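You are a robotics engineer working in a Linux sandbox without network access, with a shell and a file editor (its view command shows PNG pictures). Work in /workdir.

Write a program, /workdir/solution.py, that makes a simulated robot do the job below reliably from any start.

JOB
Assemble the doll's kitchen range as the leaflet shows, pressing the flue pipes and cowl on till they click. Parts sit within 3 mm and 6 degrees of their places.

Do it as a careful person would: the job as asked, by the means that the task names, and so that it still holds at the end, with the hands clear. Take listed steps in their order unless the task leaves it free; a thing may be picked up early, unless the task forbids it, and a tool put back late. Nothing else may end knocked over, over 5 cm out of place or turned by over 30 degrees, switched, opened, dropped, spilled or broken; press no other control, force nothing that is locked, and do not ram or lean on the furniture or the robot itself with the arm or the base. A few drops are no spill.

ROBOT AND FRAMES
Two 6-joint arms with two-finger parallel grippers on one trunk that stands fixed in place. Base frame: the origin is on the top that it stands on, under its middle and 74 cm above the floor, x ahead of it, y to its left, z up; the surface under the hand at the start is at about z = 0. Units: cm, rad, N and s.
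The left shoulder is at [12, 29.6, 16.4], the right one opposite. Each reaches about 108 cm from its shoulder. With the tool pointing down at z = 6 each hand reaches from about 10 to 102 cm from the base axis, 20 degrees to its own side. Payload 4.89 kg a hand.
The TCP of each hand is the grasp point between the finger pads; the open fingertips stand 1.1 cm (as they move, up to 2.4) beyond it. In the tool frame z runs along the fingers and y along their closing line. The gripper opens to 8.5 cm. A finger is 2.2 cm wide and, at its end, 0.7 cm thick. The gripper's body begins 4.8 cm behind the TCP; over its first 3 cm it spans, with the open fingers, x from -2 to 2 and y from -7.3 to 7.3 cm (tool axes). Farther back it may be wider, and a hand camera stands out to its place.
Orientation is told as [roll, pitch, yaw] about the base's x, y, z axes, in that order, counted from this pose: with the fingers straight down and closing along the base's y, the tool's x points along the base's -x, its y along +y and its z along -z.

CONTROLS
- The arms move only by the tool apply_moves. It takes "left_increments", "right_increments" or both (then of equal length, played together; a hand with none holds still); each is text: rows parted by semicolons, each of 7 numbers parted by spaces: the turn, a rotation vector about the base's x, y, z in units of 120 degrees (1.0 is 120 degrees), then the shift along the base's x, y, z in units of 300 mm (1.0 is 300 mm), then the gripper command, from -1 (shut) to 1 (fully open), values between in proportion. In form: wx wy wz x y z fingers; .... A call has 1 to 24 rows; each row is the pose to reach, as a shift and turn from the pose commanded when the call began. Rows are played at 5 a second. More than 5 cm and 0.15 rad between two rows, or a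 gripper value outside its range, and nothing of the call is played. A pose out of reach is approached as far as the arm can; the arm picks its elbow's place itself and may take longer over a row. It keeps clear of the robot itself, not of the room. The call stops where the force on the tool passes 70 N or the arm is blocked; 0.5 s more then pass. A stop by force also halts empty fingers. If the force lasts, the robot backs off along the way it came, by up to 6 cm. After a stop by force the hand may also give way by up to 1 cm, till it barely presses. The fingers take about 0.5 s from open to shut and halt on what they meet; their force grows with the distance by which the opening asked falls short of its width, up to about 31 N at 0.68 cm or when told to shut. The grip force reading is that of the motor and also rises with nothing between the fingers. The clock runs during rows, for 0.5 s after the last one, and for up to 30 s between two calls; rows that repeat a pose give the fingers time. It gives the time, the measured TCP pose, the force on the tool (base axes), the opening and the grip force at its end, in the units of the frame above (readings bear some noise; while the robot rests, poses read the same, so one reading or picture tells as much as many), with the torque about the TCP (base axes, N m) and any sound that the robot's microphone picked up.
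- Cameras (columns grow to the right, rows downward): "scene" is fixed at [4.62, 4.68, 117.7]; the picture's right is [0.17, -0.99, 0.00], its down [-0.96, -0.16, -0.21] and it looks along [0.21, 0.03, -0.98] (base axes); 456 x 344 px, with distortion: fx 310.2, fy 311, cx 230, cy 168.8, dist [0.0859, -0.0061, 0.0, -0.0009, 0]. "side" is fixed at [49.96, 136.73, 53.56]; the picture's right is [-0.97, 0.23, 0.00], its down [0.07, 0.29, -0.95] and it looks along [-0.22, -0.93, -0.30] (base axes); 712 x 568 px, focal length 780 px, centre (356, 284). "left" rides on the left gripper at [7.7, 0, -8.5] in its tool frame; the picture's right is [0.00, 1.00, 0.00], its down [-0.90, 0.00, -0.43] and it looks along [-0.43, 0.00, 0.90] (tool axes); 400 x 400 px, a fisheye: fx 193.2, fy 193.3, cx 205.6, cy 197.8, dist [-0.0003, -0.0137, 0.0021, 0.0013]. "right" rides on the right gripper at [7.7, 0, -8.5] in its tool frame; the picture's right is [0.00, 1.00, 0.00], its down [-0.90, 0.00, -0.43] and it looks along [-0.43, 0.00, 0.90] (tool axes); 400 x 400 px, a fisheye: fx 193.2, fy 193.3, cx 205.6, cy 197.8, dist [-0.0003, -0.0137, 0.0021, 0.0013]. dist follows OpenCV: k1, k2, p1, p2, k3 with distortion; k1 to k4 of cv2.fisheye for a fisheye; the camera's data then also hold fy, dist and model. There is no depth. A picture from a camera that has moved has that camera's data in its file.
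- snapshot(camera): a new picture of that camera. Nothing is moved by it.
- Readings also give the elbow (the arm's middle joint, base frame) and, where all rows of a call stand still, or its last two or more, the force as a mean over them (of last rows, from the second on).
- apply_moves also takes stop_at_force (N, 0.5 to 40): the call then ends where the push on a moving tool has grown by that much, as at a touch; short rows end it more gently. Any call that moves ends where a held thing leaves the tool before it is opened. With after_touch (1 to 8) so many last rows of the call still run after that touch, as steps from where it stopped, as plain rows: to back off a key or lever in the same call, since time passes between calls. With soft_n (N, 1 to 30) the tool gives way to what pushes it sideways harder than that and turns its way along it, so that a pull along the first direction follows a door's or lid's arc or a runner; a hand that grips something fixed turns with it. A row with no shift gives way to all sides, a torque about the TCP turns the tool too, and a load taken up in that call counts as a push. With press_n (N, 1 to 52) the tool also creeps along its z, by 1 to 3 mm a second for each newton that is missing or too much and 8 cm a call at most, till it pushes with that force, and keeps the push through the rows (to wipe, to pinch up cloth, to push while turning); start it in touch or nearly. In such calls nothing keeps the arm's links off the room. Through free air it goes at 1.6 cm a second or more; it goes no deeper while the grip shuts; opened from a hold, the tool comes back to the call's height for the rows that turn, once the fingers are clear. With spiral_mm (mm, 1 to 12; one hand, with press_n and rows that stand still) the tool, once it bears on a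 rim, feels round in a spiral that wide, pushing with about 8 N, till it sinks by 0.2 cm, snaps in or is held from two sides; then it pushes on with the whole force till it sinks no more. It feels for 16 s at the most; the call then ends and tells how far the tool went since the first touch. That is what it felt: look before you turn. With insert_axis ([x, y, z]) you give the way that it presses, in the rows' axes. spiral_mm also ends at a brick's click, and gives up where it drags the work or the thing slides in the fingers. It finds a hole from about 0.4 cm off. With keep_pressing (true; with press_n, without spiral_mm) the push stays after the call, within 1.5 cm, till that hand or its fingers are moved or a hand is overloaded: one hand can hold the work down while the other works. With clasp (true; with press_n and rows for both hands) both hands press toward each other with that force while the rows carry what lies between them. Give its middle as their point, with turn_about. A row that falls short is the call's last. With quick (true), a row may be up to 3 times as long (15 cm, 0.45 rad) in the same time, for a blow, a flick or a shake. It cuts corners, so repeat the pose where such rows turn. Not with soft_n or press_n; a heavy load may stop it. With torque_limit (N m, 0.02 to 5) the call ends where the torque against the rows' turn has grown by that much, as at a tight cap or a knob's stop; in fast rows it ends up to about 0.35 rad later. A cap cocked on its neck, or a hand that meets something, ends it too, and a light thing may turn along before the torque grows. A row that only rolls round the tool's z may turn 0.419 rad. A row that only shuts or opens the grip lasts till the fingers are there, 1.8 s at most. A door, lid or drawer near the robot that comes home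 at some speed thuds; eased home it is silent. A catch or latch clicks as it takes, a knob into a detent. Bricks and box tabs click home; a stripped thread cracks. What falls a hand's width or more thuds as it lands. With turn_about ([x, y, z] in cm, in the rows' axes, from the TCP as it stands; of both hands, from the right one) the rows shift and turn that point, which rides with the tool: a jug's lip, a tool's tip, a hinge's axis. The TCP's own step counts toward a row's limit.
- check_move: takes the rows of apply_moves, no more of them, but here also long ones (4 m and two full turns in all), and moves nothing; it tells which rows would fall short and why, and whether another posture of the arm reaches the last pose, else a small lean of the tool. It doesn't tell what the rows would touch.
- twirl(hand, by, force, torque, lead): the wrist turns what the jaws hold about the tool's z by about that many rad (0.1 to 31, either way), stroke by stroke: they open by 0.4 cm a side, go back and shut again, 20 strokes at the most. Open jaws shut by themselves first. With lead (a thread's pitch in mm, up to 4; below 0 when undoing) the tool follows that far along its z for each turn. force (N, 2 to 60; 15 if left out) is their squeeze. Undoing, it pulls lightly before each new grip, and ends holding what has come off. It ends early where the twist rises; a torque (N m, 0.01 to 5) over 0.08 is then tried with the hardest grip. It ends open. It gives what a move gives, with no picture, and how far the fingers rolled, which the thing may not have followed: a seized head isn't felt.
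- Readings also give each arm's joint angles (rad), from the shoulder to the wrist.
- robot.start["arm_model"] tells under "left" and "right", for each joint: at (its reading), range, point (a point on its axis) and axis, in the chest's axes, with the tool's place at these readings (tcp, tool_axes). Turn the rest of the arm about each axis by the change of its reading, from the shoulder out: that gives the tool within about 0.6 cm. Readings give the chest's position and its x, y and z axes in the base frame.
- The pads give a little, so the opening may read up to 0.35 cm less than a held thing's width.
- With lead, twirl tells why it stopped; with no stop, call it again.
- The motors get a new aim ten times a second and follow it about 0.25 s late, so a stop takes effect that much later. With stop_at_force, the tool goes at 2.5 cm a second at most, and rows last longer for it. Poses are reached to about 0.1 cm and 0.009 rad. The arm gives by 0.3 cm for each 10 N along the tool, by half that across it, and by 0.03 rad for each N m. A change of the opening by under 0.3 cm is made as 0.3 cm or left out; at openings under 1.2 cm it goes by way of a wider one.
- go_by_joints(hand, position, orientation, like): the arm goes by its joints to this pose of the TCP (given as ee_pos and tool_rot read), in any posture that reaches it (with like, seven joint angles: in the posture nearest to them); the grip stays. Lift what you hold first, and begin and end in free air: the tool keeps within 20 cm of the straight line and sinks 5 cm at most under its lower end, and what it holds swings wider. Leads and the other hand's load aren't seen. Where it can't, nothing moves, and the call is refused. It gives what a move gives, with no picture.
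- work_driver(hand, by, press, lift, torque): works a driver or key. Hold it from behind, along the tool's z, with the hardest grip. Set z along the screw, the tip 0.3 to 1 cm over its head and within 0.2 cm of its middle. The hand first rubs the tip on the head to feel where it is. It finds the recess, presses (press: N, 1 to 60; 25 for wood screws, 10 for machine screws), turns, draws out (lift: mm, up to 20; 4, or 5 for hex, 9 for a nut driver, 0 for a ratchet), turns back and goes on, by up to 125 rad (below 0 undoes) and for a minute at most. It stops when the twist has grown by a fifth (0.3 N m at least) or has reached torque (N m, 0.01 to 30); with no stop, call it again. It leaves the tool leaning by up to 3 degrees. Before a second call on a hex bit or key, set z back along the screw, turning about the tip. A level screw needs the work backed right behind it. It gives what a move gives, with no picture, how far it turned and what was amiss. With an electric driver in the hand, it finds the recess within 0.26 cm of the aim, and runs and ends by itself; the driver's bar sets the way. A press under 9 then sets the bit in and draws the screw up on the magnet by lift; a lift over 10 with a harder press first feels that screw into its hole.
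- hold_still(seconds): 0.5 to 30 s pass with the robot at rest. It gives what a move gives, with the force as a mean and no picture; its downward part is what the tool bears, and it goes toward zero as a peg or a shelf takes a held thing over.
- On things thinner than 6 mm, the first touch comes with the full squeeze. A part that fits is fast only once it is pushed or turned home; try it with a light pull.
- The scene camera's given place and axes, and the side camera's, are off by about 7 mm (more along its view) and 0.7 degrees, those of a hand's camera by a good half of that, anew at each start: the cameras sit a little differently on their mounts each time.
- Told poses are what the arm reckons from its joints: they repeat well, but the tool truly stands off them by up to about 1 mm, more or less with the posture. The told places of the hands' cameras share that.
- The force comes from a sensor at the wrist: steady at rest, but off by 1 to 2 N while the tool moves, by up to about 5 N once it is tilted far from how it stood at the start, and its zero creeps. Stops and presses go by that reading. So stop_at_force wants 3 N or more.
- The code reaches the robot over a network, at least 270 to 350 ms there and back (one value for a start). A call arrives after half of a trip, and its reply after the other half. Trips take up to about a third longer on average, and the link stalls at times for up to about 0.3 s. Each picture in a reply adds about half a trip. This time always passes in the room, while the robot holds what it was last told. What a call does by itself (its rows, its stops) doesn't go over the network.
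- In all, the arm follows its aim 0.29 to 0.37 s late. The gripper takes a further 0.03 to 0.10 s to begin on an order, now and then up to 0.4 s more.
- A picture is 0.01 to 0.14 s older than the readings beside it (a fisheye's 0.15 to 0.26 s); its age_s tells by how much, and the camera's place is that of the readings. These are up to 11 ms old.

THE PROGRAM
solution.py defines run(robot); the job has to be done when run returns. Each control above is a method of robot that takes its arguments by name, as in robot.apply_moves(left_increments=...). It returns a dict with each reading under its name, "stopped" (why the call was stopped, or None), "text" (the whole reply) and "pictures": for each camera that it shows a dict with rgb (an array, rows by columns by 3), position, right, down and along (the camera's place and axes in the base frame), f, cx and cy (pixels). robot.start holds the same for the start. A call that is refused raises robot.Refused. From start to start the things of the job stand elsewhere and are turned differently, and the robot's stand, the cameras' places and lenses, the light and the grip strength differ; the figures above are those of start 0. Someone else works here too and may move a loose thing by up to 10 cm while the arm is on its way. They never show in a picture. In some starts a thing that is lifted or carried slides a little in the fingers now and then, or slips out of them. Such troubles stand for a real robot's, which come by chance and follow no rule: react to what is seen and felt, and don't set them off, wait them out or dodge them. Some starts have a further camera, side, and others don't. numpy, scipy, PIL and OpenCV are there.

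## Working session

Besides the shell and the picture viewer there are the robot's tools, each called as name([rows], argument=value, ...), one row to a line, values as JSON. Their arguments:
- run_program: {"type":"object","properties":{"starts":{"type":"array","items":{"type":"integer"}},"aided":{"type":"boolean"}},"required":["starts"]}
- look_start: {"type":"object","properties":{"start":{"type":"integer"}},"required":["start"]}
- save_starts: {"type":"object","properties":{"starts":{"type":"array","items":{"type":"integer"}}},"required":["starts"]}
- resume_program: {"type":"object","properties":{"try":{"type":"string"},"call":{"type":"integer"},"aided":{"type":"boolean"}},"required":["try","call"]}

Start 0 reads:
time: 0.0
left_ee_pos: [56.51, 51.64, 26.49]
left_tool_rot: [0.002, 0.002, -0.002]
left_ft_force: [0.0, 0.0, 0.0]
left_torque: [0.0, 0.0, 0.0]
left_width: 8.52
left_grip_force: 0.1
left_joint angles: [-0.45, 0.031, 0.0, 1.751, 1.782, 1.574, -0.452]
left_elbow: [7.49, 42.0, 58.91]
right_ee_pos: [55.9, -4.39, 28.91]
right_tool_rot: [0.002, 0.0, 0.0]
right_ft_force: [0.0, 0.0, 0.0]
right_torque: [0.0, 0.0, 0.0]
right_width: 8.52
right_grip_force: 0.1
right_joint angles: [0.429, 0.286, 0.0, 1.388, 1.676, 1.571, 0.429]
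right_elbow: [16.6, -36.39, 57.2]
chest position: [-0.0, -0.0, 16.42]
chest axes: [[1.0, 0.0004, 0.0], [-0.0004, 1.0, 0.0], [0.0, 0.0, 1.0]]
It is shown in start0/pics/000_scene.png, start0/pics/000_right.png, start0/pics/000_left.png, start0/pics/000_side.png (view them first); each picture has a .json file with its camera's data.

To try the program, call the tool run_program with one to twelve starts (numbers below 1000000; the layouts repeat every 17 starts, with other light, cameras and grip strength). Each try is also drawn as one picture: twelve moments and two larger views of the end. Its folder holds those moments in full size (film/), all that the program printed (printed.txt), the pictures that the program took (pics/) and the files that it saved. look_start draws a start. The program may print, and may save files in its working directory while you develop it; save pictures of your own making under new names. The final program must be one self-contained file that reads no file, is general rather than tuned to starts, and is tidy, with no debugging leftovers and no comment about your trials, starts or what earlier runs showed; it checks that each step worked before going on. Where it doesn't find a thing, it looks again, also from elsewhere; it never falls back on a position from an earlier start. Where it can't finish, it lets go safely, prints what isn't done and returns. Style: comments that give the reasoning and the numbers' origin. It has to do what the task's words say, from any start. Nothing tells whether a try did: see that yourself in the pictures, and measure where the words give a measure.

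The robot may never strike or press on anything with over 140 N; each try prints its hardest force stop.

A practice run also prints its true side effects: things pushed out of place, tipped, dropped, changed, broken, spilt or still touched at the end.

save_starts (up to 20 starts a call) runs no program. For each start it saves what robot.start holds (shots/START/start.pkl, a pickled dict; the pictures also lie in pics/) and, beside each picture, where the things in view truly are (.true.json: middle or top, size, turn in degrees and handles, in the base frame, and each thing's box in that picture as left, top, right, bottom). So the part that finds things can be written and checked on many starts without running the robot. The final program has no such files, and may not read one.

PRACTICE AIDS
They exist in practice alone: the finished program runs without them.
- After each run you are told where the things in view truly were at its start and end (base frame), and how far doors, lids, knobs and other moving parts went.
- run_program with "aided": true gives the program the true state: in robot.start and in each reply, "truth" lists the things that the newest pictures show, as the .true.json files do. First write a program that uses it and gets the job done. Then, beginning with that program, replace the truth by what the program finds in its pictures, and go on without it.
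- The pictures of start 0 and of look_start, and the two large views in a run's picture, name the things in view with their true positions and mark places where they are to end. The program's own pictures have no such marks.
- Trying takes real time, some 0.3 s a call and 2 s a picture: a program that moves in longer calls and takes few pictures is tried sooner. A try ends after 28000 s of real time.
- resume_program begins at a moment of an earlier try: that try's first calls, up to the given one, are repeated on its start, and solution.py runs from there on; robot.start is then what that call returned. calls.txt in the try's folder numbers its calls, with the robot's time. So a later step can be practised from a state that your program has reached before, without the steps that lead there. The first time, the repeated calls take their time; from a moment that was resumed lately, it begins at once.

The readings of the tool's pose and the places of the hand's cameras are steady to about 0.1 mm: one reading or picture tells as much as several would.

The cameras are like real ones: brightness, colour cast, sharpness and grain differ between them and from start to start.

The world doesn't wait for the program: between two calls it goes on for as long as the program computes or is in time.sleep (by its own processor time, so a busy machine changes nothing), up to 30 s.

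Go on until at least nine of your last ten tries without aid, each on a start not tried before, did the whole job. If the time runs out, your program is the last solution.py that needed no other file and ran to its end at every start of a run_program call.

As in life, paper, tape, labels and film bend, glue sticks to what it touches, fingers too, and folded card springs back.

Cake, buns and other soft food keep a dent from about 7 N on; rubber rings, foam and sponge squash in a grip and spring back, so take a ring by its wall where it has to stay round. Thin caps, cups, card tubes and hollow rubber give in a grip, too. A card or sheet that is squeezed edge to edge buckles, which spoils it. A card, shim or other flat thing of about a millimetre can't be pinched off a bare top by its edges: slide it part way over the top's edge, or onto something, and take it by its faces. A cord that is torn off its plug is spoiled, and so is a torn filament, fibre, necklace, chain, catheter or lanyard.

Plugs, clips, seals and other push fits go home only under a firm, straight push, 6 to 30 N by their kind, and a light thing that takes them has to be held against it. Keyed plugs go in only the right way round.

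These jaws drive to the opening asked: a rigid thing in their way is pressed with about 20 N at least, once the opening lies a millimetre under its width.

```bash
cd /workdir; ls -laR . | head -60; for f in start0/pics/*.json; do echo $f; cat $f; echo; done; nproc; free -g; python3 -c "import cv2, numpy, scipy; print(cv2.__version__, numpy.__version__, scipy.__version__)"
```

```text
.:
total 16
drwxr-xr-x  4 agent agent 4096 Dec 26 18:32 .
drwxr-xr-x 22 root  root  4096 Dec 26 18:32 ..
drwxr-xr-x  2 agent agent 4096 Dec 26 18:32 pics
drwxr-xr-x  3 agent agent 4096 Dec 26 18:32 start0

./pics:
total 8
drwxr-xr-x 2 agent agent 4096 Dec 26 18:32 .
drwxr-xr-x 4 agent agent 4096 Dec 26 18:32 ..

./start0:
total 12
drwxr-xr-x 3 agent agent 4096 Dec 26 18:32 .
drwxr-xr-x 4 agent agent 4096 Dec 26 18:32 ..
drwxr-xr-x 2 agent agent 4096 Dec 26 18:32 pics

./start0/pics:
total 1272
drwxr-xr-x 2 agent agent   4096 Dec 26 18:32 .
drwxr-xr-x 3 agent agent   4096 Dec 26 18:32 ..
-rw-r--r-- 1 agent agent    268 Jan  1  1970 000_left.json
-rw-r--r-- 1 agent agent 236291 Jan  1  1970 000_left.png
-rw-r--r-- 1 agent agent    268 Jan  1  1970 000_right.json
-rw-r--r-- 1 agent agent 255314 Jan  1  1970 000_right.png
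-rw-r--r-- 1 agent agent    268 Jan  1  1970 000_scene.json
-rw-r--r-- 1 agent agent 230268 Jan  1  1970 000_scene.png
-rw-r--r-- 1 agent agent    195 Jan  1  1970 000_side.json
-rw-r--r-- 1 agent agent 545034 Jan  1  1970 000_side.png
start0/pics/000_left.json
{"position": [48.83, 51.59, 35.0], "right": [0.0016, 1.0, 0.0023], "down": [0.9032, -0.0025, 0.4292], "along": [0.4292, 0.0015, -0.9032], "f": 193.2, "cx": 205.6, "cy": 197.8, "fy": 193.3, "dist": [-0.0003, -0.0137, 0.0021, 0.0013], "model": "fisheye", "age_s": 0.166}
start0/pics/000_right.json
{"position": [48.23, -4.47, 37.34], "right": [-0.0008, 1.0, 0.001], "down": [0.9025, 0.0002, 0.4306], "along": [0.4306, 0.0012, -0.9025], "f": 193.2, "cx": 205.6, "cy": 197.8, "fy": 193.3, "dist": [-0.0003, -0.0137, 0.0021, 0.0013], "model": "fisheye", "age_s": 0.201}
start0/pics/000_scene.json
{"position": [4.62, 4.68, 117.7], "right": [0.1668, -0.986, 0.0], "down": [-0.9642, -0.1631, -0.2088], "along": [0.2059, 0.0348, -0.9779], "f": 310.2, "cx": 230.0, "cy": 168.8, "fy": 311.0, "dist": [0.0859, -0.0061, 0.0, -0.0009, 0], "model": "radial", "age_s": 0.041}
start0/pics/000_side.json
{"position": [49.96, 136.73, 53.56], "right": [-0.9728, 0.2318, 0.0], "down": [0.0699, 0.2933, -0.9535], "along": [-0.221, -0.9275, -0.3015], "f": 780.3, "cx": 356.0, "cy": 284.0, "age_s": 0.027}
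2
               total        used        free      shared  buff/cache   available
Mem:               3           0           3           0           0           3
Swap:              0           0           0
4.12.0 2.3.5 1.16.1
```

View /workdir/start0/pics/000_scene.png

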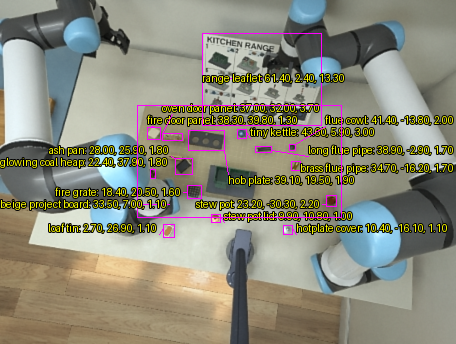

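View /workdir/start0/pics/000_right.png

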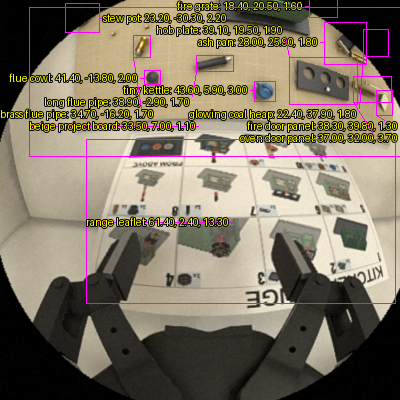

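View /workdir/start0/pics/000_left.png

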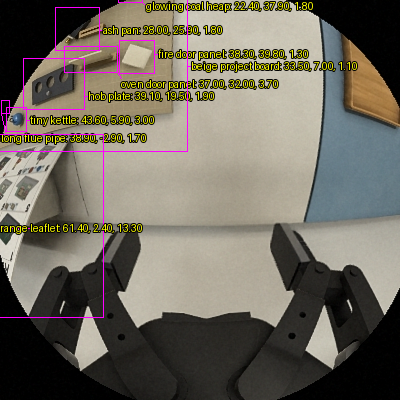

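View /workdir/start0/pics/000_side.png

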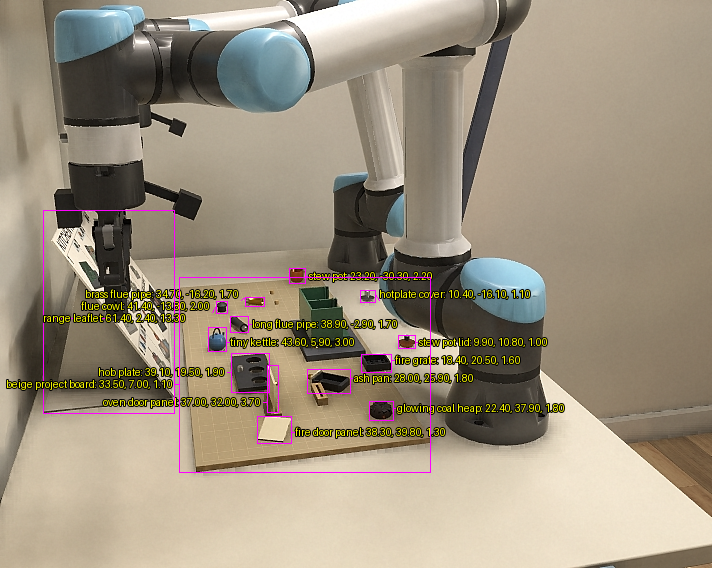

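save_starts(starts=[0,1,2,3,4,5,6,7,8,9,10,11,12,13,14,15,16])

```text
shots/0: start.pkl, pics/000_scene.true.json, pics/000_right.true.json, pics/000_left.true.json, pics/000_side.true.json
shots/1: start.pkl, pics/000_scene.true.json, pics/000_right.true.json, pics/000_left.true.json, pics/000_side.true.json
shots/2: start.pkl, pics/000_scene.true.json, pics/000_right.true.json, pics/000_left.true.json, pics/000_side.true.json
shots/3: start.pkl, pics/000_scene.true.json, pics/000_right.true.json, pics/000_left.true.json, pics/000_side.true.json
shots/4: start.pkl, pics/000_scene.true.json, pics/000_right.true.json, pics/000_left.true.json, pics/000_side.true.json
shots/5: start.pkl, pics/000_scene.true.json, pics/000_right.true.json, pics/000_left.true.json, pics/000_side.true.json
shots/6: start.pkl, pics/000_scene.true.json, pics/000_right.true.json, pics/000_left.true.json, pics/000_side.true.json
shots/7: start.pkl, pics/000_scene.true.json, pics/000_right.true.json, pics/000_left.true.json, pics/000_side.true.json
shots/8: start.pkl, pics/000_scene.true.json, pics/000_right.true.json, pics/000_left.true.json, pics/000_side.true.json
shots/9: start.pkl, pics/000_scene.true.json, pics/000_right.true.json, pics/000_left.true.json, pics/000_side.true.json
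shots/10: start.pkl, pics/000_scene.true.json, pics/000_right.true.json, pics/000_left.true.json, pics/000_side.true.json
shots/11: start.pkl, pics/000_scene.true.json, pics/000_right.true.json, pics/000_left.true.json, pics/000_side.true.json
shots/12: start.pkl, pics/000_scene.true.json, pics/000_right.true.json, pics/000_left.true.json, pics/000_side.true.json
shots/13: start.pkl, pics/000_scene.true.json, pics/000_right.true.json, pics/000_left.true.json, pics/000_side.true.json
shots/14: start.pkl, pics/000_scene.true.json, pics/000_right.true.json, pics/000_left.true.json, pics/000_side.true.json
shots/15: start.pkl, pics/000_scene.true.json, pics/000_right.true.json, pics/000_left.true.json, pics/000_side.true.json
shots/16: start.pkl, pics/000_scene.true.json, pics/000_right.true.json, pics/000_left.true.json, pics/000_side.true.json
```

```bash
cd /workdir; ls -R shots/0 shots/1; cat shots/0/pics/000_scene.true.json; echo; python3 -c "
import pickle
d=pickle.load(open('shots/0/start.pkl','rb'))
for k,v in d.items():
    if k=='pictures':
        for c,p in v.items(): print(c,{a:(b if a!='rgb' else b.shape) for a,b in p.items()})
    else: print(k,v)
"
```

```text
shots/0:
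pics
start.pkl

shots/0/pics:
000_left.json
000_left.png
000_left.true.json
000_right.json
000_right.png
000_right.true.json
000_scene.json
000_scene.png
000_scene.true.json
000_side.json
000_side.png
000_side.true.json

shots/1:
pics
start.pkl

shots/1/pics:
000_left.json
000_left.png
000_left.true.json
000_right.json
000_right.png
000_right.true.json
000_scene.json
000_scene.png
000_scene.true.json
000_side.json
000_side.png
000_side.true.json
{"time_s": 0.0, "things": [{"name": "fire grate", "centre": [18.4, 20.5, 1.6], "size": [4.2, 4.2, 1.3], "yaw": 178.0, "tilt": 0, "foot_top_z": [0.9, 2.2], "box": [187, 185, 201, 198]}, {"name": "glowing coal heap", "centre": [22.4, 37.9, 1.8], "size": [3.2, 3.2, 1.7], "yaw": -165.0, "tilt": 0, "foot_top_z": [0.9, 2.6], "box": [150, 169, 155, 178]}, {"name": "loaf tin", "centre": [2.7, 26.9, 1.1], "size": [4.1, 2.3, 2.1], "yaw": 163.0, "tilt": 0, "foot_top_z": [0.0, 2.1], "box": [163, 224, 174, 237]}, {"name": "ash pan", "centre": [28.0, 25.9, 1.8], "size": [3.4, 6.8, 1.8], "yaw": 50.0, "tilt": 0, "foot_top_z": [0.9, 2.7], "box": [175, 158, 192, 174]}, {"name": "fire door panel", "centre": [38.3, 39.8, 1.3], "size": [4.3, 1.3, 3.8], "yaw": -114.0, "tilt": 90, "foot_top_z": [0.0, 2.6], "box": [147, 127, 160, 139]}, {"name": "oven door panel", "centre": [37.0, 32.0, 3.7], "size": [6.9, 1.3, 5.6], "yaw": -90.0, "tilt": 0, "foot_top_z": [0.9, 6.5], "box": [162, 133, 182, 140]}, {"name": "hob plate", "centre": [39.1, 19.5, 1.9], "size": [13.2, 5.8, 2.0], "yaw": -90.0, "tilt": 0, "foot_top_z": [0.9, 2.9], "box": [188, 130, 224, 150]}, {"name": "hotplate cover", "centre": [10.4, -16.1, 1.1], "size": [3.1, 3.1, 2.2], "yaw": 139.0, "tilt": 0, "foot_top_z": [0.0, 2.2], "box": [283, 225, 292, 234]}, {"name": "stew pot", "centre": [23.2, -30.3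, 2.2], "size": [3.1, 3.1, 2.6], "yaw": 165.0, "tilt": 0, "foot_top_z": [0.9, 3.5], "box": [326, 195, 336, 206]}, {"name": "stew pot lid", "centre": [9.9, 10.8, 1.0], "size": [3.1, 3.1, 2.0], "yaw": -76.0, "tilt": 0, "foot_top_z": [0.0, 2.1], "box": [211, 214, 220, 222]}, {"name": "tiny kettle", "centre": [43.6, 5.9, 3.0], "size": [4.0, 3.2, 4.2], "yaw": -128.0, "tilt": 0, "foot_top_z": [0.9, 5.1], "box": [237, 129, 246, 138]}, {"name": "long flue pipe", "centre": [38.9, -2.9, 1.7], "size": [1.7, 1.7, 6.1], "yaw": -162.0, "tilt": 89, "foot_top_z": [0.6, 2.8], "box": [255, 146, 271, 152]}, {"name": "brass flue pipe", "centre": [34.7, -16.2, 1.7], "size": [1.7, 1.7, 3.7], "yaw": -116.0, "tilt": 88, "foot_top_z": [0.6, 2.9], "box": [291, 161, 300, 170]}, {"name": "flue cowl", "centre": [41.4, -13.8, 2.0], "size": [2.3, 2.3, 2.1], "yaw": -12.0, "tilt": 0, "foot_top_z": [0.9, 3.0], "box": [289, 144, 295, 150]}, {"name": "range leaflet", "centre": [61.4, 2.4, 13.3], "size": [42.0, 19.3, 26.5], "yaw": -90.0, "tilt": 0, "foot_top_z": [0.0, 26.5], "box": [202, 33, 321, 125]}, {"name": "beige project board", "centre": [33.5, 7.0, 1.1], "size": [78.0, 32.0, 2.1], "yaw": -90.0, "tilt": 0, "foot_top_z": [0.0, 2.1], "box": [137, 105, 341, 217]}]}
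stopped None
text time: 0.0
left_ee_pos: [56.51, 51.64, 26.49]
left_tool_rot: [0.002, 0.002, -0.002]
left_ft_force: [0.0, 0.0, 0.0]
left_torque: [0.0, 0.0, 0.0]
left_width: 8.52
left_grip_force: 0.1
left_joint angles: [-0.45, 0.031, 0.0, 1.751, 1.782, 1.574, -0.452]
left_elbow: [7.49, 42.0, 58.91]
right_ee_pos: [55.9, -4.39, 28.91]
right_tool_rot: [0.002, 0.0, 0.0]
right_ft_force: [0.0, 0.0, 0.0]
right_torque: [0.0, 0.0, 0.0]
right_width: 8.52
right_grip_force: 0.1
right_joint angles: [0.429, 0.286, 0.0, 1.388, 1.676, 1.571, 0.429]
right_elbow: [16.6, -36.39, 57.2]
chest position: [-0.0, -0.0, 16.42]
chest axes: [[1.0, 0.0004, 0.0], [-0.0004, 1.0, 0.0], [0.0, 0.0, 1.0]]
time 0.0
left_ee_pos [56.51, 51.64, 26.49]
left_tool_rot [0.002, 0.002, -0.002]
left_ft_force [0.0, 0.0, 0.0]
left_torque [0.0, 0.0, 0.0]
left_width 8.52
left_grip_force 0.1
left_joint angles [-0.45, 0.031, 0.0, 1.751, 1.782, 1.574, -0.452]
left_elbow [7.49, 42.0, 58.91]
right_ee_pos [55.9, -4.39, 28.91]
right_tool_rot [0.002, 0.0, 0.0]
right_ft_force [0.0, 0.0, 0.0]
right_torque [0.0, 0.0, 0.0]
right_width 8.52
right_grip_force 0.1
right_joint angles [0.429, 0.286, 0.0, 1.388, 1.676, 1.571, 0.429]
right_elbow [16.6, -36.39, 57.2]
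chest position [-0.0, -0.0, 16.42]
chest axes [[1.0, 0.0004, 0.0], [-0.0004, 1.0, 0.0], [0.0, 0.0, 1.0]]
scene {'position': array([  4.62,   4.68, 117.7 ]), 'right': array([ 0.1668, -0.986 ,  0.    ]), 'down': array([-0.9642, -0.1631, -0.2088]), 'along': array([ 0.2059,  0.0348, -0.9779]), 'f': 310.2, 'cx': 230.0, 'cy': 168.8, 'fy': 311.0, 'dist': array([ 0.0859, -0.0061,  0.    , -0.0009,  0.    ]), 'model': 'radial', 'age_s': 0.041, 'rgb': (344, 456, 3)}
right {'position': array([48.23, -4.47, 37.34]), 'right': array([-8.e-04,  1.e+00,  1.e-03]), 'down': array([9.025e-01, 2.000e-04, 4.306e-01]), 'along': array([ 0.4306,  0.0012, -0.9025]), 'f': 193.2, 'cx': 205.6, 'cy': 197.8, 'fy': 193.3, 'dist': array([-0.0003, -0.0137,  0.0021,  0.0013]), 'model': 'fisheye', 'age_s': 0.201, 'rgb': (400, 400, 3)}
left {'position': array([48.83, 51.59, 35.  ]), 'right': array([0.0016, 1.    , 0.0023]), 'down': array([ 0.9032, -0.0025,  0.4292]), 'along': array([ 0.4292,  0.0015, -0.9032]), 'f': 193.2, 'cx': 205.6, 'cy': 197.8, 'fy': 193.3, 'dist': array([-0.0003, -0.0137,  0.0021,  0.0013]), 'model': 'fisheye', 'age_s': 0.166, 'rgb': (400, 400, 3)}
side {'position': array([ 49.96, 136.73,  53.56]), 'right': array([-0.9728,  0.2318,  0.    ]), 'down': array([ 0.0699,  0.2933, -0.9535]), 'along': array([-0.221 , -0.9275, -0.3015]), 'f': 780.3, 'cx': 356.0, 'cy': 284.0, 'age_s': 0.027, 'rgb': (568, 712, 3)}
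arm_model {'left': {'at': [-0.45029, 0.03124, 0.0, 1.75022, 1.78181, 1.57341, -0.45221], 'range': [[-2.96706, 2.96706], [-1.65806, 1.95477], [0.0, 0.0], [0.03491, 2.86234], [-1.15192, 4.76475], [-2.96706, 2.96706], [-3.05433, 3.05433]], 'point': [[6.0, 42.0, 0.0], [12.01, 29.58, 0.0], [12.01, 29.58, 0.0], [7.5, 41.95, 42.48], [42.01, 58.63, 34.29], [47.54, 47.2, 34.29], [56.53, 51.58, 24.29]], 'axis': [[0.0, 0.0, -1.0], [-0.4353, 0.9003, 0.0], [0.0, 0.0, 0.0], [-0.4353, 0.9003, 0.0], [0.4353, -0.9003, 0.0], [0.9003, 0.4353, 0.0003], [0.0009, -0.0025, 1.0]], 'slides': [False, False, False, False, False, False, False], 'tcp': [56.52, 51.61, 10.08], 'tool_axes': [[-1.0, 0.0019, 0.0009], [0.0019, 1.0, 0.0025], [-0.0009, 0.0025, -1.0]]}, 'right': {'at': [0.42918, 0.28641, 0.0, 1.38806, 1.67534, 1.5701, 0.42883], 'range': [[-2.96706, 2.96706], [-1.65806, 1.95477], [0.0, 0.0], [0.03491, 2.86234], [-1.15192, 4.76475], [-2.96706, 2.96706], [-3.05433, 3.05433]], 'point': [[6.0, -42.0, 0.0], [0.26, -29.45, 0.0], [0.26, -29.45, 0.0], [16.63, -36.37, 40.77], [52.08, -20.14, 36.71], [46.8, -8.59, 36.71], [55.89, -4.42, 26.72]], 'axis': [[0.0, 0.0, 1.0], [-0.4161, 0.9093, 0.0], [0.0, 0.0, 0.0], [-0.4161, 0.9093, 0.0], [0.4161, -0.9093, 0.0], [-0.9093, -0.4161, -0.0009], [0.0005, 0.001, -1.0]], 'slides': [False, False, False, False, False, False, False], 'tcp': [55.9, -4.41, 12.52], 'tool_axes': [[-1.0, -0.0003, -0.0005], [-0.0003, 1.0, 0.001], [0.0005, 0.001, -1.0]]}}
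```

```bash
cd /workdir; python3 -c "
from PIL import Image
im=Image.open('shots/0/pics/000_scene.png'); im.resize((456*3,344*3),Image.LANCZOS).save('/tmp/a.png')
im=Image.open('shots/0/pics/000_right.png'); im.rotate(180).resize((1200,1200),Image.LANCZOS).save('/tmp/b.png')
im=Image.open('shots/0/pics/000_side.png'); im.crop((150,230,450,490)).resize((1200,1040),Image.LANCZOS).save('/tmp/c.png')
"
```

```text
(no output)
```

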